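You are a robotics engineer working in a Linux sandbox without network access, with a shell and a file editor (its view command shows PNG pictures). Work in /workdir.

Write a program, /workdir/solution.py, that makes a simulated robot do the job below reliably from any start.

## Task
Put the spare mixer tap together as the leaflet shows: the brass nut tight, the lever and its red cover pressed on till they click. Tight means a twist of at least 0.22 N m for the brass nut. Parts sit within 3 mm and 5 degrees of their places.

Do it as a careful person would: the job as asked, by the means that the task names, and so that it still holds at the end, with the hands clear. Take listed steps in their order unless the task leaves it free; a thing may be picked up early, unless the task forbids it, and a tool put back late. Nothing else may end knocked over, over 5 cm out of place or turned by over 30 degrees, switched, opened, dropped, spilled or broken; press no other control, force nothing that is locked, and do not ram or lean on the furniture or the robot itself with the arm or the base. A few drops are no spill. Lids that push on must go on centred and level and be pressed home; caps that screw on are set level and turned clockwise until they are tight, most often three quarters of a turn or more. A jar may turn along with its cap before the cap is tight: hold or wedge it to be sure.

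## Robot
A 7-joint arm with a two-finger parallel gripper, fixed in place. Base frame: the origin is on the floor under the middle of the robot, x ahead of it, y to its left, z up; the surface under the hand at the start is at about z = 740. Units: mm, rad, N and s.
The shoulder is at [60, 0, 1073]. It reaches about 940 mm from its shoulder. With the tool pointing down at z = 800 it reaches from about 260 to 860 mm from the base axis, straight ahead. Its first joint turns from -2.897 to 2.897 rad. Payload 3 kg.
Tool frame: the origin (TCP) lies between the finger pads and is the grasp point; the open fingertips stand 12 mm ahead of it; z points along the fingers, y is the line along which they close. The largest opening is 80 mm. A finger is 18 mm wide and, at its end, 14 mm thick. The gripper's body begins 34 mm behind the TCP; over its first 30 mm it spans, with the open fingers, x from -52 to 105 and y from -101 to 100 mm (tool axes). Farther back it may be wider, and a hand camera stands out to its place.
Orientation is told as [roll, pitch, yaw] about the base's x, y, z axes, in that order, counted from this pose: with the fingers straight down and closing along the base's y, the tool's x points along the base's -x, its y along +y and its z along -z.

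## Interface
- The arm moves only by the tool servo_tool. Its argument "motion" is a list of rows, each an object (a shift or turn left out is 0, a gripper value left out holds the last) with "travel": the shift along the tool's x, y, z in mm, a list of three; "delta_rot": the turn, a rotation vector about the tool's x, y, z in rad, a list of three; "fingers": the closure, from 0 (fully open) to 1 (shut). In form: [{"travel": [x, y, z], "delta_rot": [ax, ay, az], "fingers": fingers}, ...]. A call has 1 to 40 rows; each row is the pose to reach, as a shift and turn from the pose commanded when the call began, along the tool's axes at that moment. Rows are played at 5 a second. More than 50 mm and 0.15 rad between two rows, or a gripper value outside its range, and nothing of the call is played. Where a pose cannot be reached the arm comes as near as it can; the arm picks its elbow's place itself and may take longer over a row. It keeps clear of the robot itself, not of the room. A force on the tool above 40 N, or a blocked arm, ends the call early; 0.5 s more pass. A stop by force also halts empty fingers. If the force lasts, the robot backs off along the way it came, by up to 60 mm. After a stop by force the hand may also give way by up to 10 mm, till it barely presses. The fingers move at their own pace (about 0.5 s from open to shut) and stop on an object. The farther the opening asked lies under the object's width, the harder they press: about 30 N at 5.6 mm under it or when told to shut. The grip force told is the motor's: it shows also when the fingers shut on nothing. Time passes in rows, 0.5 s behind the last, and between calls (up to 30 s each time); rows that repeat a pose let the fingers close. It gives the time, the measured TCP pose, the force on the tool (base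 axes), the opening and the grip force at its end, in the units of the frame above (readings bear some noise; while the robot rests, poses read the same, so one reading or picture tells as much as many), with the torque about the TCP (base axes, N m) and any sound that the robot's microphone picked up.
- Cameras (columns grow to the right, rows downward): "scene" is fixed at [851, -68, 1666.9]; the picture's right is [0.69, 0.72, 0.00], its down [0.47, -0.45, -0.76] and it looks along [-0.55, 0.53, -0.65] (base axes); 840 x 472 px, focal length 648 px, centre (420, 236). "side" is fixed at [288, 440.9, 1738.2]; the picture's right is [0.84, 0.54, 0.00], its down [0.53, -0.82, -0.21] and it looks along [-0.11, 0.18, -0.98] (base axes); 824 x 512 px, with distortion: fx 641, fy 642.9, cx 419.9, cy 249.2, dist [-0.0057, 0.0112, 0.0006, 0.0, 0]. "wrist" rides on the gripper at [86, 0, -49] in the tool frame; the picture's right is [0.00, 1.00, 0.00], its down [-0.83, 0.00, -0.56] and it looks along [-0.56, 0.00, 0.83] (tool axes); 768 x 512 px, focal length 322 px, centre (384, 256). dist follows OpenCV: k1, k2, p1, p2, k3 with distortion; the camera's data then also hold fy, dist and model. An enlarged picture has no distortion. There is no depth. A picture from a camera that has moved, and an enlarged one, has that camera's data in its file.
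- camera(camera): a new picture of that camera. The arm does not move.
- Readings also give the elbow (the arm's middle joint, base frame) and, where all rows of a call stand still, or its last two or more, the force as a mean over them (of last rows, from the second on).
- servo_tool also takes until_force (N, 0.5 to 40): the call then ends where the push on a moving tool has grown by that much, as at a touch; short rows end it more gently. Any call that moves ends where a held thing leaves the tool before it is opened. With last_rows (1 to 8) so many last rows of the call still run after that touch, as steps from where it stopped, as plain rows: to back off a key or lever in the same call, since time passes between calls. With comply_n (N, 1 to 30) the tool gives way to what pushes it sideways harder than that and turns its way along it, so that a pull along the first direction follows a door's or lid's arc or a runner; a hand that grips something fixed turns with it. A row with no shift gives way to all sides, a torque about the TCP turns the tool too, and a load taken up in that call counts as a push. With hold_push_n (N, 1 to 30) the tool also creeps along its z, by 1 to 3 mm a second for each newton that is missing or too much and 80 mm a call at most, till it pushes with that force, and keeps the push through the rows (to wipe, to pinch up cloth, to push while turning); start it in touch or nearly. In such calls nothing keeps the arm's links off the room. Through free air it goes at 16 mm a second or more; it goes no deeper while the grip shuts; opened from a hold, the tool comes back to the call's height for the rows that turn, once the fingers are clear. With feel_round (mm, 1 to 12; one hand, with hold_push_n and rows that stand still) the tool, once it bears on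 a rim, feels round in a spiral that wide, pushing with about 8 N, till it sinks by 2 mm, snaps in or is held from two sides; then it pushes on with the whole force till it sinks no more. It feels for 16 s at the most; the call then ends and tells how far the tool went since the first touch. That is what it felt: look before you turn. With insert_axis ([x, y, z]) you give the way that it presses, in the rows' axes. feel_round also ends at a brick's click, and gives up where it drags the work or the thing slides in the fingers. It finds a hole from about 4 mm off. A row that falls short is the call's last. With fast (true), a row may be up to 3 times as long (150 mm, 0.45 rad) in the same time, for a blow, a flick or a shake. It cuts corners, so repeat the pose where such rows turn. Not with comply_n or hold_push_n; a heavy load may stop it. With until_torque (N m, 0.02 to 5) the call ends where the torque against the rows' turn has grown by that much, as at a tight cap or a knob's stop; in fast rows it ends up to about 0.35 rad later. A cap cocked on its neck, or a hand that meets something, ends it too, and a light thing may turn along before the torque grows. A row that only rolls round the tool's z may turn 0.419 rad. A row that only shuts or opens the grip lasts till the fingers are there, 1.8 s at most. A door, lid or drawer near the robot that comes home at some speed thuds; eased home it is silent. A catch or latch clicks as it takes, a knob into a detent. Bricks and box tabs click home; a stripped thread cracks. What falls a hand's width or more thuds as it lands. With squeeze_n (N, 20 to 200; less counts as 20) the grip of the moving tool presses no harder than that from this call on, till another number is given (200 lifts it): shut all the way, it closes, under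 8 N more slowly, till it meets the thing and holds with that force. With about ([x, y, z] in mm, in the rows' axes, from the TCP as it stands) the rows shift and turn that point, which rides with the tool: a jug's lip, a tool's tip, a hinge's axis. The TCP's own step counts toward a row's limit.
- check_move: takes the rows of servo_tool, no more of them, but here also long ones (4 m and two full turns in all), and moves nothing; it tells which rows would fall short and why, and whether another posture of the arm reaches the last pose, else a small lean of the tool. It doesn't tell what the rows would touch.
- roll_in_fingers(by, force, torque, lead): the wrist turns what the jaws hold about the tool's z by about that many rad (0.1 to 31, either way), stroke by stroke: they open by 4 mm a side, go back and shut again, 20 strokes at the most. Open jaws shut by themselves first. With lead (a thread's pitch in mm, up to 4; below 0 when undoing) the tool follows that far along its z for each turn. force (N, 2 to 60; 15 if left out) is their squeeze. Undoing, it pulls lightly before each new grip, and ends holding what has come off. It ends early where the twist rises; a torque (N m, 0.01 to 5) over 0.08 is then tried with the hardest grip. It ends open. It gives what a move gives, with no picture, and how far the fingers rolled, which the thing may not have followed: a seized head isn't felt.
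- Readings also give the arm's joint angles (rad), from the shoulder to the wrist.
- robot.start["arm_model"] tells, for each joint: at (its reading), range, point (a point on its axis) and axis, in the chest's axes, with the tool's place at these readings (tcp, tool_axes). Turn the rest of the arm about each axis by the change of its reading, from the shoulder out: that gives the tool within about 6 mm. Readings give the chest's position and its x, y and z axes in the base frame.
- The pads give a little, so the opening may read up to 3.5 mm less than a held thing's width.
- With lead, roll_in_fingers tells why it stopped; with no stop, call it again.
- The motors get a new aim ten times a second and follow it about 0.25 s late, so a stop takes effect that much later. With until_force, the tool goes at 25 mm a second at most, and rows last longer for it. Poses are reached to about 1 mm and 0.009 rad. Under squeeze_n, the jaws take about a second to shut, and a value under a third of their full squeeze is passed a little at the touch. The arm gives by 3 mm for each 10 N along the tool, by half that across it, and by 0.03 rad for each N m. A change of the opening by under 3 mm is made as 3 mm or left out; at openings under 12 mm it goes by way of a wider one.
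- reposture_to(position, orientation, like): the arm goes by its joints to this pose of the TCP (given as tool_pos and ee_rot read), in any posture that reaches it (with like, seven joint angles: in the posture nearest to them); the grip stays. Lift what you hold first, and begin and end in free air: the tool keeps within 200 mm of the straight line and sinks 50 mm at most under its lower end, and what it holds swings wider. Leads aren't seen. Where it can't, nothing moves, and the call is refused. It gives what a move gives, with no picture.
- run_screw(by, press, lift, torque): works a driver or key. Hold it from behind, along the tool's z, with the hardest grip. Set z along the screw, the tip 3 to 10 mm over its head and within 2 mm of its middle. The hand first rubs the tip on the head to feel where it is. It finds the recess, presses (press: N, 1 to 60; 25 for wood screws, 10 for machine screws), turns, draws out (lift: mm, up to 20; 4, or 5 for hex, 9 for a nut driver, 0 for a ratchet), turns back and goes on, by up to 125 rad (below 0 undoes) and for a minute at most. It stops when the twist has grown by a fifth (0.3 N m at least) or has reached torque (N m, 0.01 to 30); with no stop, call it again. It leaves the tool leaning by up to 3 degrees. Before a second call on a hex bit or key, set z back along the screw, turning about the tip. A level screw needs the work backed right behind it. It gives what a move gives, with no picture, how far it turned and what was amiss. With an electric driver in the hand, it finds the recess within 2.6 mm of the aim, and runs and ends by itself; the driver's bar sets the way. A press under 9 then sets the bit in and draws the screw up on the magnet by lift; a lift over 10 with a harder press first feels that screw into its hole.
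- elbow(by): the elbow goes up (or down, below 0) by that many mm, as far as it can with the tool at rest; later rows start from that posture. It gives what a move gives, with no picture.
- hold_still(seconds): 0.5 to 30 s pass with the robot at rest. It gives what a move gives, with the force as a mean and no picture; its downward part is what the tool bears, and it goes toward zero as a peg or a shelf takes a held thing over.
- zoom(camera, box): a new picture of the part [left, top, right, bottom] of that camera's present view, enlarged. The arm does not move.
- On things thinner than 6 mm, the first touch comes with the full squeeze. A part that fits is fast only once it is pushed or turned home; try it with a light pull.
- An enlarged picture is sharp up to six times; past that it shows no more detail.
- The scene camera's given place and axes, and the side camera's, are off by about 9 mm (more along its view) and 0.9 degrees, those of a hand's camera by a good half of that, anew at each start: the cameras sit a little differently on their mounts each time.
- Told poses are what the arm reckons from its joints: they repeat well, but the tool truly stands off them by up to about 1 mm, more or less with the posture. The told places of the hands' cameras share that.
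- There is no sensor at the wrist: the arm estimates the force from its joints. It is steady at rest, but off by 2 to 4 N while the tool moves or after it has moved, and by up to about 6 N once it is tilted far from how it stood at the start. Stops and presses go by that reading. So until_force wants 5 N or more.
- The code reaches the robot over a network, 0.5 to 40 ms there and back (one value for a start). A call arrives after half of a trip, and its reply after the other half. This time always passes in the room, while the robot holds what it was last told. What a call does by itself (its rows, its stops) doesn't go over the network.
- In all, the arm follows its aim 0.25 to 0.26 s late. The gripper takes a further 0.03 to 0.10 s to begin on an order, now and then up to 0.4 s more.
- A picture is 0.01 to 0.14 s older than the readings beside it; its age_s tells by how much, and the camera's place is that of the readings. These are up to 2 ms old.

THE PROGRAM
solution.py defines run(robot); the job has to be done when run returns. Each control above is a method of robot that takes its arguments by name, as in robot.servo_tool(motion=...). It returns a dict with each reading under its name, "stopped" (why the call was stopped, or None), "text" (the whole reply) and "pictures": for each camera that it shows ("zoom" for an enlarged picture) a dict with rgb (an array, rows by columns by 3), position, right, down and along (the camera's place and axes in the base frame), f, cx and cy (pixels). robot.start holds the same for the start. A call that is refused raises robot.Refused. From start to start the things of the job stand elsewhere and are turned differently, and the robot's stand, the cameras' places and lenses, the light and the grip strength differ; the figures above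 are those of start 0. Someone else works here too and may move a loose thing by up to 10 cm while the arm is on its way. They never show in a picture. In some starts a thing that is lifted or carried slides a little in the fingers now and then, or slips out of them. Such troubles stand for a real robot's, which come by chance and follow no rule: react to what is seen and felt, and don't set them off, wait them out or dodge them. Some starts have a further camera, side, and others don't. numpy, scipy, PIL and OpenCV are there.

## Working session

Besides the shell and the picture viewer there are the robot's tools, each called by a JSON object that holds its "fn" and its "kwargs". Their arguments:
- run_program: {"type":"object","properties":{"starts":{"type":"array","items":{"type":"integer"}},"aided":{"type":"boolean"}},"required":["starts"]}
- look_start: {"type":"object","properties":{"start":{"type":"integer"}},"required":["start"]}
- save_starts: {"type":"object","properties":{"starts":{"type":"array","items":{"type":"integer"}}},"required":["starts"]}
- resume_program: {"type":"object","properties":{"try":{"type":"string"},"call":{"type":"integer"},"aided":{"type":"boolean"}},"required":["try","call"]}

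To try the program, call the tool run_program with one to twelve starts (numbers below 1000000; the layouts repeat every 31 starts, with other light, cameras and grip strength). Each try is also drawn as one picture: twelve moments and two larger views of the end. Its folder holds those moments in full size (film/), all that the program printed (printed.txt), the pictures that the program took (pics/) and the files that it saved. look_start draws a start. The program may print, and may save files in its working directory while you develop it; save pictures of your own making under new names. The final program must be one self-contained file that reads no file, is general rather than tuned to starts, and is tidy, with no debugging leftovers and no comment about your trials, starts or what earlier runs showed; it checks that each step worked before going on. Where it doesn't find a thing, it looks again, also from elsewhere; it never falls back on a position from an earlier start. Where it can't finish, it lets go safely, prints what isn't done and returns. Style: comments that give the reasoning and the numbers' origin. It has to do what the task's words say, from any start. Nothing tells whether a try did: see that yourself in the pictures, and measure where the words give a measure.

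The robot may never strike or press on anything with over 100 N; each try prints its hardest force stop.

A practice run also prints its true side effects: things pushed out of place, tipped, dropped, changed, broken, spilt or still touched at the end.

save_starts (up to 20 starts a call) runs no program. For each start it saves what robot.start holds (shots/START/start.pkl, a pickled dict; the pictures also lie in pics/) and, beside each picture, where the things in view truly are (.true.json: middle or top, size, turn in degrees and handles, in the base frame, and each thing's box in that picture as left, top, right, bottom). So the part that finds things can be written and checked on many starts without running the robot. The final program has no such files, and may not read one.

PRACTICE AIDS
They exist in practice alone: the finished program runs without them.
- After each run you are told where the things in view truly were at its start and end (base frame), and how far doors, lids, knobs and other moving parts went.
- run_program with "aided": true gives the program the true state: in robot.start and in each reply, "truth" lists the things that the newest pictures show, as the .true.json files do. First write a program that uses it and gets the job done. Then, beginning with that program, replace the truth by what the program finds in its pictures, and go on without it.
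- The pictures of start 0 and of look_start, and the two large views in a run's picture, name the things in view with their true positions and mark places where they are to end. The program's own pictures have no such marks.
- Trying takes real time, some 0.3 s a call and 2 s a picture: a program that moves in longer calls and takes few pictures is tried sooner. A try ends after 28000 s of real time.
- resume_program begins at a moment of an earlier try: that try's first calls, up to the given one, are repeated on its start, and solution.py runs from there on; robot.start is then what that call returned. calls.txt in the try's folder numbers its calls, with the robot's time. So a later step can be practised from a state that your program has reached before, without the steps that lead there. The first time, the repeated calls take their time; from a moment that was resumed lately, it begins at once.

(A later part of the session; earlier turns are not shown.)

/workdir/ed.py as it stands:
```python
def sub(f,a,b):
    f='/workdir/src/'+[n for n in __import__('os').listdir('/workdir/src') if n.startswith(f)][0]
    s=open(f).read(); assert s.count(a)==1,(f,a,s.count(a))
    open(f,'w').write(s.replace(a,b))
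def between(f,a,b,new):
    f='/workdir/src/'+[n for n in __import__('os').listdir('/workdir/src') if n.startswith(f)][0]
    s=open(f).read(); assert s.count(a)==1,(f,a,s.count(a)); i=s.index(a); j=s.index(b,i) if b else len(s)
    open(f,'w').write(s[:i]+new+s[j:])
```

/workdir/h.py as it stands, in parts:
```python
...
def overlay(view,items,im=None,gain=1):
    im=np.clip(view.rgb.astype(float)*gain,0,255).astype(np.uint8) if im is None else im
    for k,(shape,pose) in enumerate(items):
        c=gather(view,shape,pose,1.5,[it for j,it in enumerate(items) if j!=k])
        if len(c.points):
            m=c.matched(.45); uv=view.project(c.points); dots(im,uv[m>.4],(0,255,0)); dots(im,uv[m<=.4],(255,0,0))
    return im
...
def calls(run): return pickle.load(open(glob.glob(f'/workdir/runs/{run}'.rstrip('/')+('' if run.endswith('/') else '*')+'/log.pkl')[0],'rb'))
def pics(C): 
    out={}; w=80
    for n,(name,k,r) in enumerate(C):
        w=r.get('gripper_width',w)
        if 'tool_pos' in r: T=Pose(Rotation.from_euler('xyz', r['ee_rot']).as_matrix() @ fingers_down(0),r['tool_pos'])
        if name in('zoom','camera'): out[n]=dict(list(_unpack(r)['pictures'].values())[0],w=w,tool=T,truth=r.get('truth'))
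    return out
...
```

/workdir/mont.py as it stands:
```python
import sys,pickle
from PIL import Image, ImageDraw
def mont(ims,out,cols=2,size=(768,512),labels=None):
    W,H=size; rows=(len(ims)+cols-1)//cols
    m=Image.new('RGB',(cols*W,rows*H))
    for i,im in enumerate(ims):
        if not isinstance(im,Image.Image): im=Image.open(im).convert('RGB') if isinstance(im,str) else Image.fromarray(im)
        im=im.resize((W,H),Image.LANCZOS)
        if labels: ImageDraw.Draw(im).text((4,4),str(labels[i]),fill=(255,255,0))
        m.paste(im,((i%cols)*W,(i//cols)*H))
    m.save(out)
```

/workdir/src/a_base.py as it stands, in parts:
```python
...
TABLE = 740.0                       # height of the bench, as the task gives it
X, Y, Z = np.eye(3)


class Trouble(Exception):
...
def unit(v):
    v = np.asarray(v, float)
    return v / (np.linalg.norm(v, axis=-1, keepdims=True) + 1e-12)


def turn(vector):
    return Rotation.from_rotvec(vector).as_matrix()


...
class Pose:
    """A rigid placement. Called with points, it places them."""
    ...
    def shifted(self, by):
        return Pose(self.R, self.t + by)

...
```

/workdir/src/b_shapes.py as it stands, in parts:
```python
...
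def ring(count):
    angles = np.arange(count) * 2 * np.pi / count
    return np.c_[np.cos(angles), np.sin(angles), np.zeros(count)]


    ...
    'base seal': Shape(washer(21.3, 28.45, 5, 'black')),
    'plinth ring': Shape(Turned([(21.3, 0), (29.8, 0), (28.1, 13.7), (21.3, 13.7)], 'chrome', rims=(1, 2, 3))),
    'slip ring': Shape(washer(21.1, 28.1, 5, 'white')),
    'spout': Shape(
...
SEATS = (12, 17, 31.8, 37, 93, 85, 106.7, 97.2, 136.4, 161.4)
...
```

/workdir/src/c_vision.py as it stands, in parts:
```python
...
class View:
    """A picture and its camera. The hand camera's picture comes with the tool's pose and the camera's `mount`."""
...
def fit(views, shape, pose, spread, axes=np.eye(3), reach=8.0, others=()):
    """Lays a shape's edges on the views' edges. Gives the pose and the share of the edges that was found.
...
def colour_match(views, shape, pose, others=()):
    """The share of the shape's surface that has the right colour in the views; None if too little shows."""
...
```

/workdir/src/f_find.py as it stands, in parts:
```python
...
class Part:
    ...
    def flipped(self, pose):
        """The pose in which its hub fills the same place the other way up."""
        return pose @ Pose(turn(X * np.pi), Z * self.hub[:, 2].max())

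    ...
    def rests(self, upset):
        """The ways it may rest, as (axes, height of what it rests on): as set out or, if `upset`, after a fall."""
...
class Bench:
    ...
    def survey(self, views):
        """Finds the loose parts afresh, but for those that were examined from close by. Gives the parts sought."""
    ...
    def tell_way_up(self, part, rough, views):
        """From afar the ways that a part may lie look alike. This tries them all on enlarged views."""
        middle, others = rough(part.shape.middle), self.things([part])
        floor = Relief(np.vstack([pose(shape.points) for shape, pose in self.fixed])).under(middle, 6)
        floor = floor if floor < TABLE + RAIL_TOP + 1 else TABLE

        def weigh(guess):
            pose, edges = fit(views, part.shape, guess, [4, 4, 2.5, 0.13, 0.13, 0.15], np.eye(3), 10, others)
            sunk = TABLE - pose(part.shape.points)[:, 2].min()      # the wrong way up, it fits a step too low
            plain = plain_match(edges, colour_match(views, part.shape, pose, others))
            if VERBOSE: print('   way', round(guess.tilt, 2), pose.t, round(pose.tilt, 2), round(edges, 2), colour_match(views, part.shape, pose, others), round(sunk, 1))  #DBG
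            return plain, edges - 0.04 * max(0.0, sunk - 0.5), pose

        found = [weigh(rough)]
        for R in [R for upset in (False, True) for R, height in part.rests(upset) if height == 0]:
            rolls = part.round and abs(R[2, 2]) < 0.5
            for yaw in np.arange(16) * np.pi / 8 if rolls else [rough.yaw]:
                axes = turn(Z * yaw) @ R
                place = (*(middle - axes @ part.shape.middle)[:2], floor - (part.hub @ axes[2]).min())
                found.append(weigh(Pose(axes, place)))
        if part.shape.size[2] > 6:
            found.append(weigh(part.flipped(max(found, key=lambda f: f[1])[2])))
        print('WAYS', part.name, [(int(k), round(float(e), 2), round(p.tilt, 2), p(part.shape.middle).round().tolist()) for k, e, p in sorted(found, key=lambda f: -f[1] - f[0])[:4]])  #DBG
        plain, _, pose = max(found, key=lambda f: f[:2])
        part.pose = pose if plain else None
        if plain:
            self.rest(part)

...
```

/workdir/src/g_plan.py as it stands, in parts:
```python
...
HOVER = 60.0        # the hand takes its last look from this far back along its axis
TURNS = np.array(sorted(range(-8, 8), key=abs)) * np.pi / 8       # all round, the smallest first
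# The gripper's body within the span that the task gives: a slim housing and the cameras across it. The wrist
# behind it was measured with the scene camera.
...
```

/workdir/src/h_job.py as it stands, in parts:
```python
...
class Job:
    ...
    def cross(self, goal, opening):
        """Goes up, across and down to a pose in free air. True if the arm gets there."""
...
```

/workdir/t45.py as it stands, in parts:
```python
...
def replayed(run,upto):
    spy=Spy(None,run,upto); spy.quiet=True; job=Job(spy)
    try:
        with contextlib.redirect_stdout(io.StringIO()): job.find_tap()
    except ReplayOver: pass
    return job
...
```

```bash
cd /workdir && cat h.py t45.py; echo ------; cat t67.py; echo -----; cat t66.py; echo ----; cat t61.py; cat lg.sh; ls runs | tail -30
```

```text
import pickle,time,glob,json,sys,os
from mont import mont
for _f in sorted(glob.glob('/workdir/src/[a-k]_*.py')): exec(compile(open(_f).read(),_f,'exec'))
np.set_printoptions(suppress=True,precision=2,linewidth=200)
def load(run): return pickle.load(open(glob.glob(f'/workdir/runs/{run}'.rstrip('/')+('' if run.endswith('/') else '*')+'/log.pkl')[0],'rb'))
def dots(im,uv,col=(0,255,0),r=12):
    for p in uv:
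        if np.all(abs(p)<5000): cv2.circle(im,(int(round(p[0]*16)),int(round(p[1]*16))),r,col,-1,cv2.LINE_AA,4)
def overlay(view,items,im=None,gain=1):
    im=np.clip(view.rgb.astype(float)*gain,0,255).astype(np.uint8) if im is None else im
    for k,(shape,pose) in enumerate(items):
        c=gather(view,shape,pose,1.5,[it for j,it in enumerate(items) if j!=k])
        if len(c.points):
            m=c.matched(.45); uv=view.project(c.points); dots(im,uv[m>.4],(0,255,0)); dots(im,uv[m<=.4],(255,0,0))
    return im
def mount_from_dev(he):
    he=np.array(he,float); return MOUNT@Pose(turn(he[3:]).T,he[:3])
TN={'screw cover':'red cover','swivel spout':'spout','spare tap lever':'lever','tap cartridge':'cartridge'}
exec(open('/workdir/exp/spy.py').read())
def calls(run): return pickle.load(open(glob.glob(f'/workdir/runs/{run}'.rstrip('/')+('' if run.endswith('/') else '*')+'/log.pkl')[0],'rb'))
def pics(C): 
    out={}; w=80
    for n,(name,k,r) in enumerate(C):
        w=r.get('gripper_width',w)
        if 'tool_pos' in r: T=Pose(Rotation.from_euler('xyz', r['ee_rot']).as_matrix() @ fingers_down(0),r['tool_pos'])
        if name in('zoom','camera'): out[n]=dict(list(_unpack(r)['pictures'].values())[0],w=w,tool=T,truth=r.get('truth'))
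    return out
def camera_of(p): return Pose(Rotation.from_matrix(np.c_[p['right'],p['down'],p['along']]).as_matrix(),p['position'])
def dataset():
    D=pickle.load(open('/workdir/data.pkl','rb')); cal=pickle.load(open('/workdir/cal.pkl','rb'))
    for s,d in D.items():
        R,t,p,y,b=cal[s]; d['mount']=Pose(R,t); d['tap']=standing(p,y); d['bench']=b
        for pic in d['survey']+d['post']: pic['tool']=camera_of(pic)@MOUNT.inv()
        d['views']=[View(pic,b,d['mount']) for pic in d['survey']]; d['pviews']=[View(pic,b,d['mount']) for pic in d['post']]
    del D[5]
    return D
from h import *
import io,contextlib
def replayed(run,upto):
    spy=Spy(None,run,upto); spy.quiet=True; job=Job(spy)
    try:
        with contextlib.redirect_stdout(io.StringIO()): job.find_tap()
    except ReplayOver: pass
    return job
if __name__=='__main__':
    job=replayed('022_start34',40); print(job.bench.tap.t, job.bench.missing())
    P=pics(calls('022_start34'))
    for ns in ([107,109,111,113,115,117,136,138,140,142,144,146],):
        for p in job.bench.parts: p.pose=None
        t0=time.time(); job.bench.survey([View(P[n],job.arm.bench,job.arm.mount) for n in ns]); print(time.time()-t0)
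------
from t45 import *
import h
h.VERBOSE=True
ims=[]
job=replayed('029_start136',40); P=pics(calls('029_start136')); B=job.bench
part=B.parts[3]; V=[View(P[n],job.arm.bench,job.arm.mount) for n in (170,172)]
rough=Pose(turn(Z*heading([45,49.5]))@turn(Y*-0.18),[-45,454.5,746])
pose,e=fit(V,part.shape,part.flipped(rough),[4, 4, 2.5, 0.13, 0.13, 0.15], np.eye(3), 10); print(e,pose.t,pose.tilt,colour_match(V,part.shape,pose),colour_match(V,part.shape,pose,B.things([part])))
ims+=[overlay(v,[(part.shape,pose)]) for v in V]
job=replayed('029_start135',40); P=pics(calls('029_start135')); B=job.bench
part=B.parts[1]; part.shape.solids[0].rims=(0,1,2,3); V=[View(P[n],job.arm.bench,job.arm.mount) for n in (69,71)]
rng=np.random.default_rng(0); res=[]
for k in range(60):
    R=turn(level(rng.uniform(0,6.28))*rng.uniform(.2,.9))@turn(X*np.pi*(k%2)); c=np.array([617,339,765])+rng.normal(0,2,3)
    pose,e=fit(V,part.shape,Pose(R,c-R@part.shape.middle),[4, 4, 2.5, 0.13, 0.13, 0.15], np.eye(3), 10); res.append((e,pose))
res.sort(key=lambda r:-r[0])
for e,pose in res[:8]: print(round(e,2),pose(part.shape.middle),round(pose.tilt,2),colour_match(V,part.shape,pose))
ims+=[overlay(v,[(part.shape,res[0][1])]) for v in V]
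mont(ims,'pics/m67.png',2,(768,512))
-----
from t45 import *
import h
def surveyed(run,ns):
    job=replayed(run,40); P=pics(calls(run)); return job,P
job=replayed('029_start136',40); P=pics(calls('029_start136')); B=job.bench
part=B.parts[3]; V=[View(P[n],job.arm.bench,job.arm.mount) for n in (170,172)]
for yaw in np.arange(-3.14,3.14,.1):
    pass
rough=Pose(turn(Z*heading([45,49.5]))@turn(Y*-0.18),[-45,454.5,746]); B.tell_way_up(part,rough,V)
job=replayed('029_start135',40); P=pics(calls('029_start135')); B=job.bench
part=B.parts[1]
for rims in ((1,2,3),(0,1,2,3)):
  part.shape.solids[0].rims=rims
  for ns in ((69,71),(88,90)):
    V=[View(P[n],job.arm.bench,job.arm.mount) for n in ns]
    ax=unit([.9,.43,0]); R=turn(np.cross(ax,Z)*.45)@turn(X*np.pi)
    B.tell_way_up(part,Pose(R,[617.2,339.3,763]),V)
  v=View(P[40],job.arm.bench,job.arm.mount); print('upright',fit([v],part.shape,Pose(t=[795.7,195.6,740]),[4,4,.4,0,0,0],reach=10)[1])
job=replayed('029_start138',40); P=pics(calls('029_start138')); B=job.bench; part=B.parts[0]; tap=B.tap
for ns in ((109,111),(118,120)):
    V=[View(P[n],job.arm.bench,job.arm.mount) for n in ns]; res=[]
    for way in ring(8):
        pose,e=fit(V,part.shape,Pose(turn(0.7*way),tap.t+Z*(POST_TOP-2)),[2.5,2.5,3.5,.12,.12,0],tap.R,10,B.things([part])); res.append((e,pose)); print('  ',round(e,2),pose.t-tap.t,round(pose.tilt,2))
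    part.pose=max(res,key=lambda r:r[0])[1]; rel=B.relief([part]); m=plan_move(part,rel,rel,tap); print(m and (m[0].tool.t,(part.pose@m[0].tool).t-tap.t,m[1].t,m[1].tilt))
----
__name__='x'; exec(open('t33.py').read())
# parts that land next to the tap's plate
rng=np.random.default_rng(int(sys.argv[1]))
for s in map(int,sys.argv[2:]):
  for name in ('lever','red cover','cartridge','brass nut','dome cover'):
    for roll in (0,np.pi/2,np.pi):
        if name=='cartridge' and roll>2: continue
        B=loadbench(s); step=LEAFLET.index(name)
        for k in range(step):
            p=B.parts[k]; p.fitted=True; p.pose=B.tap.shifted(Z*SEATS[k])
        p=B.parts[step]; rel=B.relief([p])
        for _ in range(300):
            spot=B.tap.t*[1,1,0]+level(rng.uniform(0,6.28))*rng.uniform(60,110)+Z*TABLE
            R=turn(Z*rng.uniform(0,6.28))@turn(Y*(-0.06 if roll>2 else -0.13)*(name=='lever' and roll>0))@turn(X*roll)
            pose=Pose(R,spot-R@p.shape.middle*[1,1,0]-Z*(p.shape.points@R[2]).min())
            if rel.room(pose(p.shape.points)).min()>1: break
        p.pose=pose; out=f'{s} {name} roll {roll:.1f} at{B.tap.inv()(spot)[:2].round()} room{rel.room(pose(p.shape.points)).min():.0f}:'; t0=time.time()
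        for k in range(8):
            try: q,g,pose=plan_step(B,step)
            except Cornered as e:
                q=e.args[0]; t1=time.time(); m=plan_push(q,B)
                if m is None: out+=" FAIL"; break
                d=m[1].t-m[0].t; d-=unit(d)*6; q.pose=q.pose.shifted(d); out+=" PUSH(%d,l%.2f,%.0fs)"%(np.linalg.norm(d),angle_between(m[0].axis,-Z),time.time()-t1); continue
            if pose is None: out+=' ok'; break
            out+=f' [{q.name if q is not p else ""} t{pose.tilt:.2f}]'
            if q.tipped(pose)<q.topples: q.pose=q.settled(pose)
            elif abs(q.tipped(pose)-q.tipped(q.pose))<.05: q.pose=pose
            else:
                a=unit(pose.axis*[1,1,0]); R=turn_onto(pose.axis,a)@pose.R
                if name=='lever': R=turn_onto(R[:,0],unit(R[:,0]*[1,1,0]))@R
                q.pose=Pose(R,(*pose.t[:2],TABLE-(q.shape.points@R[2]).min()))
        print(out,'%.0fs'%(time.time()-t0),flush=True)
# usage: lg.sh RUN  -> compact log
for d in runs/$1*; do echo "#### $d"; grep -E '^===== |WAYS|PUSH|PINCH|AGAIN|HELD|SEAT|TROUBLE|TAP|TWIST|roll_in|Stopped|put together|Error|REFUSED|leant|blocked|left the tool|heard|feel_round|reposture|limit at' $d/printed.txt | python -c "
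import sys,re
for l in sys.stdin:
    l=l.rstrip()
    if l.startswith(('AGAIN','SEAT','HELD')):
        t=l.split(']')[-1].split(); e=float(t[0]); v=[abs(float(x)) for x in re.findall(r'\[([^\]]*)\]',l)[1 if l[0]=='A' else 0].split()]
        if e<.45 and re.search(r' 2 \[',l) or e>(.44 if 'spout' in l else .66) and max(v)<(3 if l[0]=='A' else 1.3) and not re.search(r' 2 \[',l): continue
    if l.startswith('=====') and 'mount' in l: print('=',l.split()[1],end=' '); continue
    if l.startswith('  ['): l=l.split(']')[0]+'] '+re.split(r' w[0-9.]+/[0-9.]+ ',l)[-1].replace('the twist at the wrist rose to the torque asked for','TW').replace('stopped in row','s')
    if l.startswith('TAP'): l='TAP q='+l.split(']')[1].split()[1][:4]
    if l.startswith('TWIST'): print('tw%.2f(z%.2f)'%(float(l.split()[1]),float(l.split()[2])),end=' '); continue
    print(l[:170])
"; done
026_start97
027_start103
027_start104
027_start105
027_start106
027_start107
027_start108
027_start124
027_start125
027_start126
027_start127
027_start93
027_start99
028_start103
028_start106
028_start128
028_start129
028_start130
028_start131
028_start132
028_start93
029_start133
029_start134
029_start135
029_start136
029_start137
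029_start138
029_start139
029_start155
030_start139
```

```bash
cd /workdir && cp -r src bak/src_h && export OMP_NUM_THREADS=1 && python - <<'E'
import sys; sys.path.insert(0,'/workdir')
from ed import *
sub('b',"'chrome', rims=(1, 2, 3))),\n    'slip ring'","'chrome', rims=(0, 1, 2, 3))),\n    'slip ring'")
between('f',"        found = [weigh(rough)]","        print('WAYS'","""        def resting(axes):
            return Pose(axes, (*(middle - axes @ part.shape.middle)[:2], floor - (part.hub @ axes[2]).min()))

        found = [weigh(rough)]
        for R in [R for upset in (False, True) for R, height in part.rests(upset) if height == 0]:
            rolls = part.round and abs(R[2, 2]) < 0.5
            found += [weigh(resting(turn(Z * yaw) @ R)) for yaw in (TURNS if rolls else [rough.yaw])]
        if part.round and max(f[1] for f in found) < 0.63:      # it may lean on something
            found += [weigh(resting(turn(tilt * way))) for tilt in (0.7, np.pi - 0.7) for way in ring(8)]
        if part.shape.size[2] > 6:
            found.append(weigh(part.flipped(max(found, key=lambda f: f[1])[2])))
""")
sub('g',"TURNS = np.array(sorted(range(-8, 8), key=abs)) * np.pi / 8       # all round, the smallest first\n","")
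sub('a',"X, Y, Z = np.eye(3)\n","X, Y, Z = np.eye(3)\nTURNS = np.array(sorted(range(-8, 8), key=abs)) * np.pi / 8       # all round, the smallest first\n")
E
grep -n "WAYS" runs/029_start136/printed.txt runs/029_start135/printed.txt | cut -c1-330; grep -n "FOUND" runs/029_start136/printed.txt | cut -c1-200 | tail -22;  grep -n "FOUND plinth" runs/029_start135/printed.txt | cut -c1-200
```

```text
runs/029_start136/printed.txt:165:WAYS plinth ring [(np.float64(0.78), 0.01, [296.0, 496.0, 746.0]), (np.float64(0.78), 0.01, [296.0, 496.0, 746.0]), (np.float64(0.24), 3.07, [296.0, 497.0, 744.0])]
runs/029_start136/printed.txt:358:WAYS spout [(0.44, 0.18, [-90.0, 405.0, 802.0])]
runs/029_start136/printed.txt:395:WAYS lever [(0.76, 0.0, [129.0, 521.0, 759.0]), (0.76, 0.0, [129.0, 521.0, 759.0])]
runs/029_start136/printed.txt:486:WAYS spout [(0.45, 0.18, [-90.0, 405.0, 801.0])]
runs/029_start136/printed.txt:1905:WAYS brass nut [(np.float64(0.88), 0.01, [335.0, 605.0, 748.0]), (np.float64(0.88), 0.01, [335.0, 605.0, 748.0]), (np.float64(0.52), 3.13, [334.0, 605.0, 747.0]), (np.float64(0.33), 1.66, [337.0, 601.0, 763.0])]
runs/029_start136/printed.txt:2032:WAYS dome cover [(0.72, 0.01, [491.0, 584.0, 758.0]), (0.72, 0.01, [491.0, 584.0, 758.0])]
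runs/029_start136/printed.txt:2183:WAYS red cover [(0.86, 0.01, [260.0, 574.0, 747.0]), (0.86, 0.01, [260.0, 574.0, 747.0]), (np.float64(0.76), 3.13, [260.0, 573.0, 745.0]), (np.float64(0.49), 1.96, [259.0, 575.0, 746.0]), (np.float64(0.48), 1.54, [260.0, 572.0, 747.0])]
runs/029_start135/printed.txt:159:WAYS plinth ring [(np.float64(0.42), 2.55, [620.0, 341.0, 759.0]), (np.float64(0.29), 2.85, [623.0, 339.0, 750.0])]
runs/029_start135/printed.txt:201:WAYS plinth ring [(np.float64(0.28), 2.83, [623.0, 339.0, 750.0])]
runs/029_start135/printed.txt:243:WAYS plinth ring []
runs/029_start135/printed.txt:286:WAYS plinth ring []
347:FOUND spout False (np.float64(0.87), array([-44.27, 453.57, 748.91]), 0.18)
348:FOUND lever False (np.float64(1.16), array([215.87, 517.72, 740.23]), 0.0)
349:FOUND brass nut False (np.float64(1.2), array([334.26, 606.16, 739.45]), 0.0)
350:FOUND red cover False (np.float64(1.18), array([322.5 , 776.67, 740.27]), 0.0)
383:FOUND slip ring False (np.float64(1.27), array([ 22.58, 703.44, 760.37]), 0.0)
384:FOUND dome cover False (np.float64(1.09), array([485.03, 595.99, 739.98]), 0.0)
385:FOUND cartridge False (np.float64(1.05), array([240.62, 730.52, 740.16]), 0.0)
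386:FOUND lever False (np.float64(1.16), array([165.91, 532.53, 740.19]), 0.0)
387:FOUND brass nut False (np.float64(1.21), array([334.45, 606.25, 739.41]), 0.0)
388:FOUND red cover False (np.float64(1.2), array([322.76, 777.22, 739.79]), 0.0)
473:FOUND slip ring False (np.float64(1.26), array([ 22.93, 703.59, 760.57]), 0.0)
474:FOUND dome cover False (np.float64(1.09), array([485.33, 596.03, 740.08]), 0.0)
475:FOUND cartridge False (np.float64(1.05), array([240.98, 731.12, 739.83]), 0.01)
476:FOUND spout False (np.float64(0.87), array([-44.42, 453.73, 748.58]), 0.18)
477:FOUND brass nut False (np.float64(1.24), array([334.77, 606.47, 739.38]), 0.0)
478:FOUND red cover False (np.float64(1.24), array([395.01, 449.85, 739.91]), 0.0)
1896:FOUND dome cover False (np.float64(1.08), array([485.17, 596.07, 739.86]), 0.0)
1897:FOUND red cover False (np.float64(1.23), array([394.62, 449.78, 739.67]), 0.0)
1898:FOUND brass nut False (np.float64(1.21), array([334.54, 605.59, 739.28]), 0.0)
2024:FOUND dome cover False (np.float64(1.07), array([490.43, 583.68, 739.81]), 0.0)
2025:FOUND red cover False (np.float64(1.23), array([395.08, 449.49, 739.74]), 0.0)
2176:FOUND red cover False (np.float64(1.21), array([259.27, 574.11, 740.33]), 0.0)
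38:FOUND plinth ring False (np.float64(1.23), array([794.87, 195.73, 739.69]), 0.0)
149:FOUND plinth ring False None
152:FOUND plinth ring True (np.float64(0.83), array([617.2 , 339.28, 763.4 ]), 2.68)
191:FOUND plinth ring False None
194:FOUND plinth ring True (np.float64(0.85), array([617.2 , 339.3 , 762.22]), 2.73)
233:FOUND plinth ring False None
236:FOUND plinth ring True (np.float64(0.92), array([ 33.17, 398.55, 770.95]), 1.39)
274:FOUND plinth ring False None
277:FOUND plinth ring True (np.float64(0.75), array([341.52,  17.52, 773.52]), 1.74)
```

```bash
cd /workdir && export OMP_NUM_THREADS=1 && sed -n 335,362p runs/029_start136/printed.txt | cut -c1-200; cat > t68.py <<'E'
from t45 import *
import h
job=replayed('029_start136',40); C=calls('029_start136'); P=pics(C); B=job.bench
print([n for n in P if 150<n<175])
ns=[n for n in P if 150<n<170][-6:]
for p in B.parts[:3]: p.fitted=True; p.pose=B.tap.shifted(Z*SEATS[B.parts.index(p)])
part=B.parts[3]; part.pose=None; part.lost=True
B.survey([View(P[n],job.arm.bench,job.arm.mount) for n in ns])
rough=part.pose; print(rough.t,rough.yaw,rough.tilt)
h.VERBOSE=True
V=[View(P[n],job.arm.bench,job.arm.mount) for n in (170,172)]
B.tell_way_up(part,rough,V)
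pose,e=fit(V,part.shape,part.flipped(rough),[4, 4, 2.5, 0.13, 0.13, 0.15], np.eye(3), 10)
ims=[overlay(v,[(part.shape,rough)]) for v in V]+[overlay(v,[(part.shape,pose)]) for v in V]
mont(ims,'pics/m68.png',2,(768,512))
h.VERBOSE=False
job=replayed('029_start135',40); P=pics(calls('029_start135')); B=job.bench
part=B.parts[1]
for ns in ((69,71),(88,90)):
    V=[View(P[n],job.arm.bench,job.arm.mount) for n in ns]
    ax=unit([.9,.43,0]); R=turn(np.cross(ax,Z)*.45)@turn(X*np.pi)
    B.tell_way_up(part,Pose(R,[617.2,339.3,763]),V)
E
python t68.py
```

```text
      miss [-0.46 -0.11  0.1 ] [-2.91 -4.53  3.35]
  [162] pic
  [163] t361.4 11  [284.3 373.7 1079.2] [0.002 -0.001 1.024] F[-2.2 1.0 -0.1] T[-0.03 -0.16 -0.02] w79.9/0.2 
      miss [-0.66  0.22 -0.8 ] [ 1.89  1.19 -4.66]
  [164] t362.2 elbow by=400 [284.3 373.9 1079.3] [0.002 -0.001 1.024] F[-2.2 1.1 -0.1] T[-0.05 -0.17 -0.03] w79.9/0.2 out of reach approached as far as the arm can: row 1
  [165] pic
  [166] t364.4 8  [441.9 470.4 1079.6] [0.002 0.002 0.889] F[-1.8 0.8 0.0] T[-0.03 -0.13 -0.05] w79.9/0.1 
      miss [-0.16  0.01 -0.4 ] [-0.29  2.81  0.34]
  [167] pic
FOUND slip ring False (np.float64(1.28), array([ 22.53, 703.39, 760.63]), 0.0)
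FOUND dome cover False (np.float64(1.08), array([484.71, 595.79, 740.08]), 0.0)
FOUND cartridge False (np.float64(1.05), array([240.48, 730.5 , 740.35]), 0.0)
FOUND spout False (np.float64(0.87), array([-44.27, 453.57, 748.91]), 0.18)
FOUND lever False (np.float64(1.16), array([215.87, 517.72, 740.23]), 0.0)
FOUND brass nut False (np.float64(1.2), array([334.26, 606.16, 739.45]), 0.0)
FOUND red cover False (np.float64(1.18), array([322.5 , 776.67, 740.27]), 0.0)
  [168] t385.9 16  [105.3 352.4 1079.6] [0.002 0.003 2.442] F[-1.7 0.9 -0.1] T[-0.08 -0.13 -0.06] w79.9/0.1 
      miss [ 0.04 -0.71 -0.4 ] [-3.46 -1.01 -1.31]
  [169] t386.9 elbow by=400 [105.3 352.5 1079.6] [0.002 0.003 2.442] F[-1.1 0.4 0.8] T[0.04 -0.1 -0.13] w79.9/0.0 out of reach approached as far as the arm can: row 1
  [170] pic
  [171] t391.5 16  [-58.8 335.3 1079.4] [0.004 -0.003 0.917] F[-0.9 -0.4 -0.5] T[0.16 -0.08 -0.08] w79.9/0.1 
      miss [-0.35 -0.42 -0.6 ] [4.82 1.33 7.01]
  [172] pic
WAYS spout [(0.44, 0.18, [-90.0, 405.0, 802.0])]
===== 3 lever [251.36 441.7  740.  ] [ 0.  0. 19.] 59
  [173] t404.4 24  [218.0 516.1 819.6] [0.002 -0.004 -0.52] F[-1.1 1.5 0.4] T[-0.25 -0.2 0.01] w58.8/0.0 
      miss [ 2.13 -1.62  0.6 ] [-0.24 -4.47 -6.27]
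  [174] pic
[156, 158, 160, 162, 165, 167, 170, 172, 174]
FOUND slip ring False (np.float64(1.28), array([ 22.53, 703.39, 760.63]), 0.0)
FOUND dome cover False (np.float64(1.08), array([484.71, 595.79, 740.08]), 0.0)
FOUND cartridge False (np.float64(1.05), array([240.48, 730.5 , 740.35]), 0.0)
FOUND spout False (np.float64(0.87), array([-44.27, 453.57, 748.91]), 0.18)
FOUND lever False (np.float64(1.16), array([215.87, 517.72, 740.23]), 0.0)
FOUND brass nut False (np.float64(1.2), array([334.26, 606.16, 739.45]), 0.0)
FOUND red cover False (np.float64(1.18), array([322.5 , 776.67, 740.27]), 0.0)
[-44.27 453.57 748.91] 0.7654637404427037 0.17536687642133375
   way 0.18 [-45.69 453.66 746.55] 0.18 0.44 0.6021172404289246 -2.0
   way 0.19 [-32.04 462.1  744.44] 0.16 0.27 0.47876492142677307 -0.3
   way 0.26 [-28.06 464.34 746.73] 0.31 0.26 0.4479788541793823 7.9
   way 1.57 [-69.02 487.52 767.69] 1.48 0.12 0.17847242951393127 -0.5
   way 1.57 [-13.89 432.42 769.02] 1.56 0.18 0.2428005337715149 12.8
   way 1.57 [-62.65 486.01 768.47] 1.45 0.14 0.20625081658363342 -1.4
   way 1.57 [-15.   435.51 769.22] 1.51 0.19 0.230574369430542 -1.9
   way 0.51 [-55.28 470.04 751.26] 0.49 0.24 0.38838908076286316 0.8
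   way 0.51 [-26.69 441.83 751.77] 0.35 0.21 0.4221641421318054 -2.8
   way 3.04 [-37.68 459.38 798.72] 2.96 0.41 0.46737924218177795 0.1
   way 2.97 [-37.67 458.98 799.7 ] 2.97 0.44 0.4979393184185028 0.3
WAYS spout [(1, 0.44, 0.18, [-90.0, 405.0, 802.0]), (0, 0.44, 2.97, [-102.0, 411.0, 770.0]), (0, 0.41, 2.96, [-101.0, 410.0, 770.0]), (0, 0.27, 0.16, [-93.0, 410.0, 775.0])]
WAYS plinth ring [(1, 0.71, 2.31, [618.0, 340.0, 764.0]), (1, 0.71, 2.31, [618.0, 340.0, 763.0]), (1, 0.44, 2.6, [618.0, 338.0, 762.0]), (1, 0.4, 0.72, [616.0, 338.0, 766.0])]
WAYS plinth ring [(1, 0.69, 2.3, [618.0, 340.0, 763.0]), (1, 0.68, 2.3, [618.0, 340.0, 763.0]), (1, 0.45, 2.59, [617.0, 338.0, 763.0]), (1, 0.43, 2.53, [620.0, 340.0, 760.0])]
```

View /workdir/pics/m68.png

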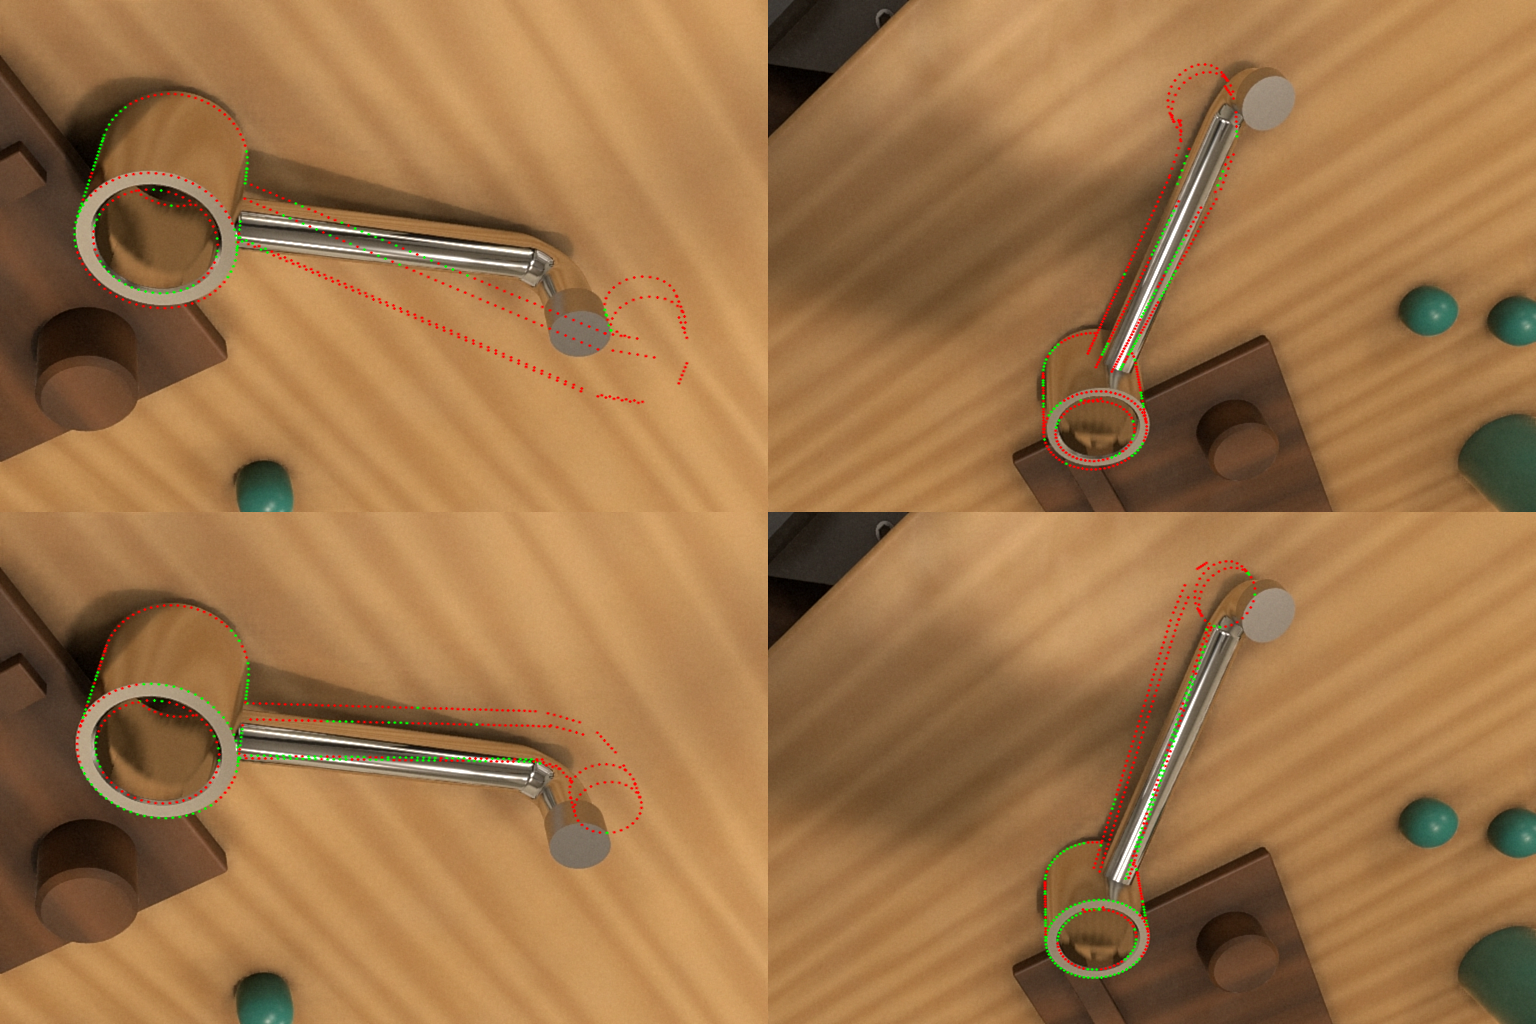

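```bash
cd /workdir && export OMP_NUM_THREADS=1 && cat > t69.py <<'E'
from t45 import *
import h
job=replayed('029_start136',40); C=calls('029_start136'); P=pics(C); B=job.bench
part=B.parts[3]
rough=Pose(turn(Z*0.7654)@turn(Y*-0.175),[-44.27,453.57,748.91])
V=[View(P[n],job.arm.bench,job.arm.mount) for n in (170,172)]
res=[]
for dy in (-.24,-.16,-.08,0,.08,.16,.24):
    g=part.flipped(rough); g=Pose(turn(Z*dy)@g.R,g.t)
    pose,e=fit(V,part.shape,g,[4, 4, 2.5, 0.13, 0.13, 0.15], np.eye(3), 10); res.append((e,pose)); print(dy,round(e,2),pose.t,pose.tilt,pose.yaw,colour_match(V,part.shape,pose))
pose=max(res,key=lambda r:r[0])[1]
mont([overlay(v,[(part.shape,pose)]) for v in V],'pics/m68.png',2,(768,512))
E
python t69.py
```

```text
-0.24 0.24 [-47.44 450.12 803.42] 3.0472025600757484 0.5592331775538194 0.2410266399383545
-0.16 0.26 [-44.86 448.99 801.77] 3.070694428782079 0.5564018437099948 0.255636990070343
-0.08 0.25 [-47.45 450.82 802.74] 3.069849230291883 0.5652384839372373 0.2381708025932312
0 0.22 [-48.52 451.47 804.56] 3.0608351406344063 0.599087131262496 0.20961683988571167
0.08 0.14 [-47.72 450.33 803.52] 3.0362514715486215 0.7435460754525612 0.11356957256793976
0.16 0.13 [-48.45 451.   803.87] 3.0225895992678082 0.8492870162627562 0.09646055102348328
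0.24 0.12 [-47.63 450.93 802.45] 3.0809623760522378 0.992408450619148 0.09227257966995239
```

```bash
cd /workdir && export OMP_NUM_THREADS=1 && cat > t69.py <<'E'
from t45 import *
import h
job=replayed('029_start136',40); C=calls('029_start136'); P=pics(C); B=job.bench
ns=[156, 158, 160, 162, 165, 167]
for p in B.parts[:3]: p.fitted=True; p.pose=B.tap.shifted(Z*SEATS[B.parts.index(p)])
part=B.parts[3]; part.pose=None; part.lost=True
B.survey([View(P[n],job.arm.bench,job.arm.mount) for n in ns])
rough=part.pose; print(rough.R,rough.t)
V=[View(P[n],job.arm.bench,job.arm.mount) for n in (170,172)]
res=[]
for dy in (-.24,-.16,-.08,0,.08,.16,.24):
    g=part.flipped(rough); g=Pose(turn(Z*dy)@g.R,g.t)
    pose,e=fit(V,part.shape,g,[4, 4, 2.5, 0.13, 0.13, 0.15], np.eye(3), 10); res.append((e,pose)); print(dy,round(e,2),pose.t,pose.tilt,pose.yaw,colour_match(V,part.shape,pose))
pose=max(res,key=lambda r:r[0])[1]
mont([overlay(v,[(part.shape,pose)]) for v in V],'pics/m68.png',2,(768,512))
E
python t69.py | tail -11
```

```text
FOUND red cover False (np.float64(1.18), array([322.5 , 776.67, 740.27]), 0.0)
[[ 0.71 -0.69  0.15]
 [ 0.68  0.73  0.09]
 [-0.17  0.04  0.98]] [-44.27 453.57 748.91]
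-0.24 0.59 [-37.64 458.89 799.67] 2.972753886042619 0.5339852708844856 0.9901285767555237
-0.16 0.59 [-37.65 458.89 799.67] 2.9726540463197293 0.5341195222460714 0.9902031421661377
-0.08 0.43 [-37.48 458.69 800.53] 2.968055000305851 0.6514832344994719 0.5052273869514465
0 0.44 [-37.42 458.65 800.62] 2.9654340580927694 0.6623452933843061 0.4785386621952057
0.08 0.4 [-37.41 458.57 800.75] 2.965143504413752 0.6926768804650214 0.4108511805534363
0.16 0.33 [-37.41 458.6  800.72] 2.966350032686968 0.839454274711525 0.31313246488571167
0.24 0.32 [-37.39 458.6  800.77] 2.9648265134730267 0.8925064736212868 0.3093448579311371
```

```bash
cd /workdir && export OMP_NUM_THREADS=1 && python - <<'E'
import sys; sys.path.insert(0,'/workdir')
from ed import *
sub('f',"""            found.append(weigh(part.flipped(max(found, key=lambda f: f[1])[2])))
""","""            twin = part.flipped(max(found, key=lambda f: f[1])[2])
            found += [weigh(Pose(turn(Z * yaw) @ twin.R, twin.t)) for yaw in ((0,) if part.round else (-0.2, 0, 0.2))]
""")
E
python t68.py | grep WAYS; sed -n 1,30p t33.py; cat t41.py; grep -n "FOUND slip\|Stopped\|TAP" runs/029_start155/printed.txt | cut -c1-170 | tail
```

```text
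WAYS spout [(1, 0.55, 2.97, [-107.0, 418.0, 769.0]), (1, 0.44, 0.18, [-90.0, 405.0, 802.0]), (0, 0.44, 2.97, [-102.0, 411.0, 770.0]), (0, 0.41, 2.96, [-101.0, 410.0, 770.0])]
WAYS plinth ring [(1, 0.71, 2.31, [618.0, 340.0, 764.0]), (1, 0.71, 2.31, [618.0, 340.0, 763.0]), (1, 0.44, 2.6, [618.0, 338.0, 762.0]), (1, 0.4, 0.72, [616.0, 338.0, 766.0])]
WAYS plinth ring [(1, 0.69, 2.3, [618.0, 340.0, 763.0]), (1, 0.68, 2.3, [618.0, 340.0, 763.0]), (1, 0.45, 2.59, [617.0, 338.0, 763.0]), (1, 0.43, 2.53, [620.0, 340.0, 760.0])]
exec(open('h.py').read())
def loadbench(s):
    o=pickle.load(open(f'/tmp/bench{s}.pkl','rb')); F=[(globals()[n],Pose(R,t)) for n,R,t in o['fixed']]
    B=Bench(F[0][1]); B.fixed=[F[0]]+[(sh,Pose(p.R,(*p.t[:2],TABLE))) for sh,p in F[1:]]; B.leaflets=o['leaflets']; B.clutter=o['clutter']
    for p,q in zip(B.parts,o['parts']): p.pose=Pose(*q); B.rest(p)
    return B
def show(B,p,g,pose=None):
    t=(pose or p.pose)@g.tool; return 'at%s sw%.1f lean%.2f op%.0f'%(B.tap.inv()(t.t).round(),swing_of(t),angle_between(t.axis,-Z),g.opening-g.width)
if __name__=='__main__':
  for s in map(int,sys.argv[1:]):
    B=loadbench(s); print('==',s)
    for p in B.parts:
        t0=time.time(); rel=B.relief([p]); g=next(mounting_grasps(p,rel,B.tap),None)
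        if g: 
            if g.opening-g.width<10 or not p.round: print('  ',p.name,'direct',show(B,p,g),'%.1fs'%(time.time()-t0))
            continue
        for k in range(3):
            m=plan_move(p,rel,rel,B.tap)
            if not m: print('  ',p.name,'NO PLAN',B.tap.inv()(p.pose.t).round(),np.linalg.norm(p.pose.t[:2]).round(),'%.1fs'%(time.time()-t0)); break
            print('  ',p.name,'move',show(B,p,m[0]),'part',m[0].tool.t.round(),m[0].tool.R[:,1],'->',show(B,p,*m),'tilt %.2f'%m[1].tilt,'%.1fs'%(time.time()-t0))
            p.pose=m[1] if m[1].tilt>.8 else p.settled(m[1])
            if next(mounting_grasps(p,rel,B.tap),None): break
__name__='x'; exec(open('t33.py').read())
rng=np.random.default_rng(int(sys.argv[1]))
for s in map(int,sys.argv[2:]):
  for name in ('lever','red cover','cartridge','brass nut','dome cover','plinth ring'):
    for roll in (np.pi,np.pi/2):
        if name=='cartridge' and roll>2: continue
        B=loadbench(s); step=LEAFLET.index(name)
        for k in range(step):
            p=B.parts[k]; p.fitted=True; p.pose=B.tap.shifted(Z*SEATS[k])
        p=B.parts[step]; rel=B.relief([p])
        for _ in range(100):
            spot=p.pose.t*[1,1,0]+rng.normal(size=3)*[60,60,0]+Z*TABLE
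            R=turn(Z*rng.uniform(0,6.28))@turn(Y*(-0.06 if roll>2 else -0.13)*(name=='lever'))@turn(X*roll)
            pose=Pose(R,spot-Z*(p.shape.points@R[2]).min())
            if rel.room(pose(p.shape.points)).min()>5: break
        p.pose=pose; out=f'{s} {name} roll {roll:.1f} r{np.linalg.norm(spot[:2]):.0f} room{rel.room(pose(p.shape.points)).min():.0f}:'; t0=time.time()
        for k in range(6):
            try: q,g,pose=plan_step(B,step)
            except Stuck as e: out+=' FAIL'; break
            if pose is None: out+=' ok'; break
            out+=f' [{q.name if q is not p else ""} w{g.width:.0f} lean{angle_between((q.pose@g.tool).axis,-Z):.2f}>{angle_between((pose@g.tool).axis,-Z):.2f} tilt{pose.tilt:.2f} h{pose(q.shape.points)[:,2].min()-TABLE:.0f}]'
            if q.tipped(pose)<q.topples: q.pose=q.settled(pose)
            elif abs(q.tipped(pose)-q.tipped(q.pose))<.05: q.pose=pose
            else:
                a=unit(pose.axis*[1,1,0]); R=turn_onto(pose.axis,a)@pose.R
                if name=='lever': R=turn_onto(R[:,0],unit(R[:,0]*[1,1,0]))@R
                q.pose=Pose(R,(*pose.t[:2],TABLE-(q.shape.points@R[2]).min()))
        print(out,'%.0fs'%(time.time()-t0),flush=True)
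30:TAP [229.84 618.8  740.52] -0.0027010085633021224 0.8002195831310726 [ 0.76  1.93 -4.07]
31:FOUND slip ring False (np.float64(1.27), array([ 51.64, 660.95, 760.17]), 0.0)
32:FOUND slip ring False (np.float64(1.24), array([ 47.08, 750.82, 760.03]), 0.0)
231:FOUND slip ring False (np.float64(1.24), array([ 47.21, 750.79, 760.29]), 0.0)
286:FOUND slip ring False (np.float64(1.28), array([ 47.03, 750.88, 760.2 ]), 0.0)
442:FOUND slip ring False (np.float64(1.02), array([117.62, 715.23, 740.01]), 0.0)
453:Stopped: the hand finds no way to take the slip ring. Not done: slip ring, cartridge, brass nut, dome cover, lever, red cover.
```

```bash
cd /workdir && export OMP_NUM_THREADS=1 && (time python t61.py 1 0 3 > /tmp/a.txt 2>&1 &  python t61.py 2 7 9 > /tmp/b.txt 2>&1; wait); cat /tmp/a.txt /tmp/b.txt
```

```text
0 lever roll 0.0 at[ 37. -71.] room6: [ t0.00] ok 5s
0 lever roll 1.6 at[-16.  83.] room14: [ t1.57] [ t0.45] ok 22s
0 lever roll 3.1 at[ 15. -89.] room2: [ t1.52] [ t0.45] ok 7s
0 red cover roll 0.0 at[84. 21.] room26: [ t0.00] ok 1s
0 red cover roll 1.6 at[85. 35.] room28: [ t1.57] [ t0.45] ok 4s
0 red cover roll 3.1 at[-61. -40.] room4: FAIL 5s
0 cartridge roll 0.0 at[61. 81.] room15: ok 0s
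0 cartridge roll 1.6 at[ 66. -80.] room14: [ t1.57] [ t0.00] ok 4s
0 brass nut roll 0.0 at[ -20. -100.] room24: ok 0s
0 brass nut roll 1.6 at[20. 90.] room14: [ t1.57] [ t0.15] ok 10s
0 brass nut roll 3.1 at[93. 14.] room6: [ t3.14] [ t1.66] [ t0.30] ok 18s
0 dome cover roll 0.0 at[ 48. -93.] room14: ok 0s
0 dome cover roll 1.6 at[ 3. 98.] room20: [ t1.57] [ t0.15] ok 10s
0 dome cover roll 3.1 at[-15. -92.] room12: [ t1.54] [ t0.15] ok 3s
3 lever roll 0.0 at[17. 97.] room24: ok 0s
3 lever roll 1.6 at[90.  5.] room20: [ t0.00] ok 1s
3 lever roll 3.1 at[  4. -99.] room6: [ t1.65] [ t0.45] ok 11s
3 red cover roll 0.0 at[86. 10.] room26: [ t0.00] ok 1s
3 red cover roll 1.6 at[17. 78.] room20: FAIL 3s
3 red cover roll 3.1 at[-74.  30.] room12: FAIL 5s
3 cartridge roll 0.0 at[-74. -29.] room2: FAIL 5s
3 cartridge roll 1.6 at[82. -1.] room8: [ t0.15] ok 1s
3 brass nut roll 0.0 at[74. 62.] room2: ok 0s
3 brass nut roll 1.6 at[-96. -24.] room6: FAIL 5s
3 brass nut roll 3.1 at[-50.  96.] room22: [ t3.14] [ t1.66] [ t0.60] ok 18s
3 dome cover roll 0.0 at[85. 13.] room6: [ t0.00] ok 2s
3 dome cover roll 1.6 at[28. 96.] room22: [ t1.57] [ t0.30] ok 16s
3 dome cover roll 3.1 at[88. 60.] room11: [ t1.54] [ t0.15] ok 3s
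7 lever roll 0.0 at[ 63. -63.] room4: ok 0s
7 lever roll 1.6 at[ 63. -19.] room4: [ t0.45] ok 3s
7 lever roll 3.1 at[36. 71.] room2: [ t1.71] [ t0.45] ok 11s
7 red cover roll 0.0 at[-42.  71.] room11: [ t0.00] ok 1s
7 red cover roll 1.6 at[ -6. -74.] room16: [ t0.45] ok 1s
7 red cover roll 3.1 at[-38. -91.] room22: [ t1.66] [ t0.45] ok 7s
7 cartridge roll 0.0 at[-30.  77.] room10: [ t0.00] ok 4s
7 cartridge roll 1.6 at[102.  18.] room4: [ t1.57] [ t0.15] ok 5s
7 brass nut roll 0.0 at[48. 98.] room22: ok 0s
7 brass nut roll 1.6 at[ 83. -28.] room7: FAIL 5s
7 brass nut roll 3.1 at[-38. -88.] room7: FAIL 7s
7 dome cover roll 0.0 at[73. 76.] room6: ok 0s
7 dome cover roll 1.6 at[ 43. -95.] room17: [ t1.57] [ t0.15] ok 12s
7 dome cover roll 3.1 at[82. 49.] room3: [ t1.54] [ t0.15] ok 2s
9 lever roll 0.0 at[-38. -76.] room7: ok 0s
9 lever roll 1.6 at[ -10. -104.] room4: [ t0.45] ok 2s
9 lever roll 3.1 at[ 83. -68.] room28: [ t1.52] [ t0.45] ok 7s
9 red cover roll 0.0 at[47. 67.] room8: [ t0.00] ok 1s
9 red cover roll 1.6 at[108.  -9.] room48: PUSH(110,l0.00,0s) [ t0.45] ok 1s
9 red cover roll 3.1 at[ 3. 90.] room30: [ t3.14] [ t1.66] [ t0.45] ok 29s
9 cartridge roll 0.0 at[88. 24.] room20: ok 0s
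9 cartridge roll 1.6 at[-59. -89.] room16: [ t1.57] [ t0.00] ok 5s
9 brass nut roll 0.0 at[41. 88.] room7: ok 0s
9 brass nut roll 1.6 at[-60.  71.] room4: FAIL 6s
9 brass nut roll 3.1 at[82. 26.] room6: [ t1.66] [ t0.30] ok 4s
9 dome cover roll 0.0 at[-34. 102.] room22: ok 0s
9 dome cover roll 1.6 at[-35.  90.] room12: [ t1.57] [ t0.15] ok 11s
9 dome cover roll 3.1 at[73. 69.] room3: [ t1.54] [ t0.15] ok 3s
real	2m43.207s
user	2m40.951s
sys	0m0.936s
```

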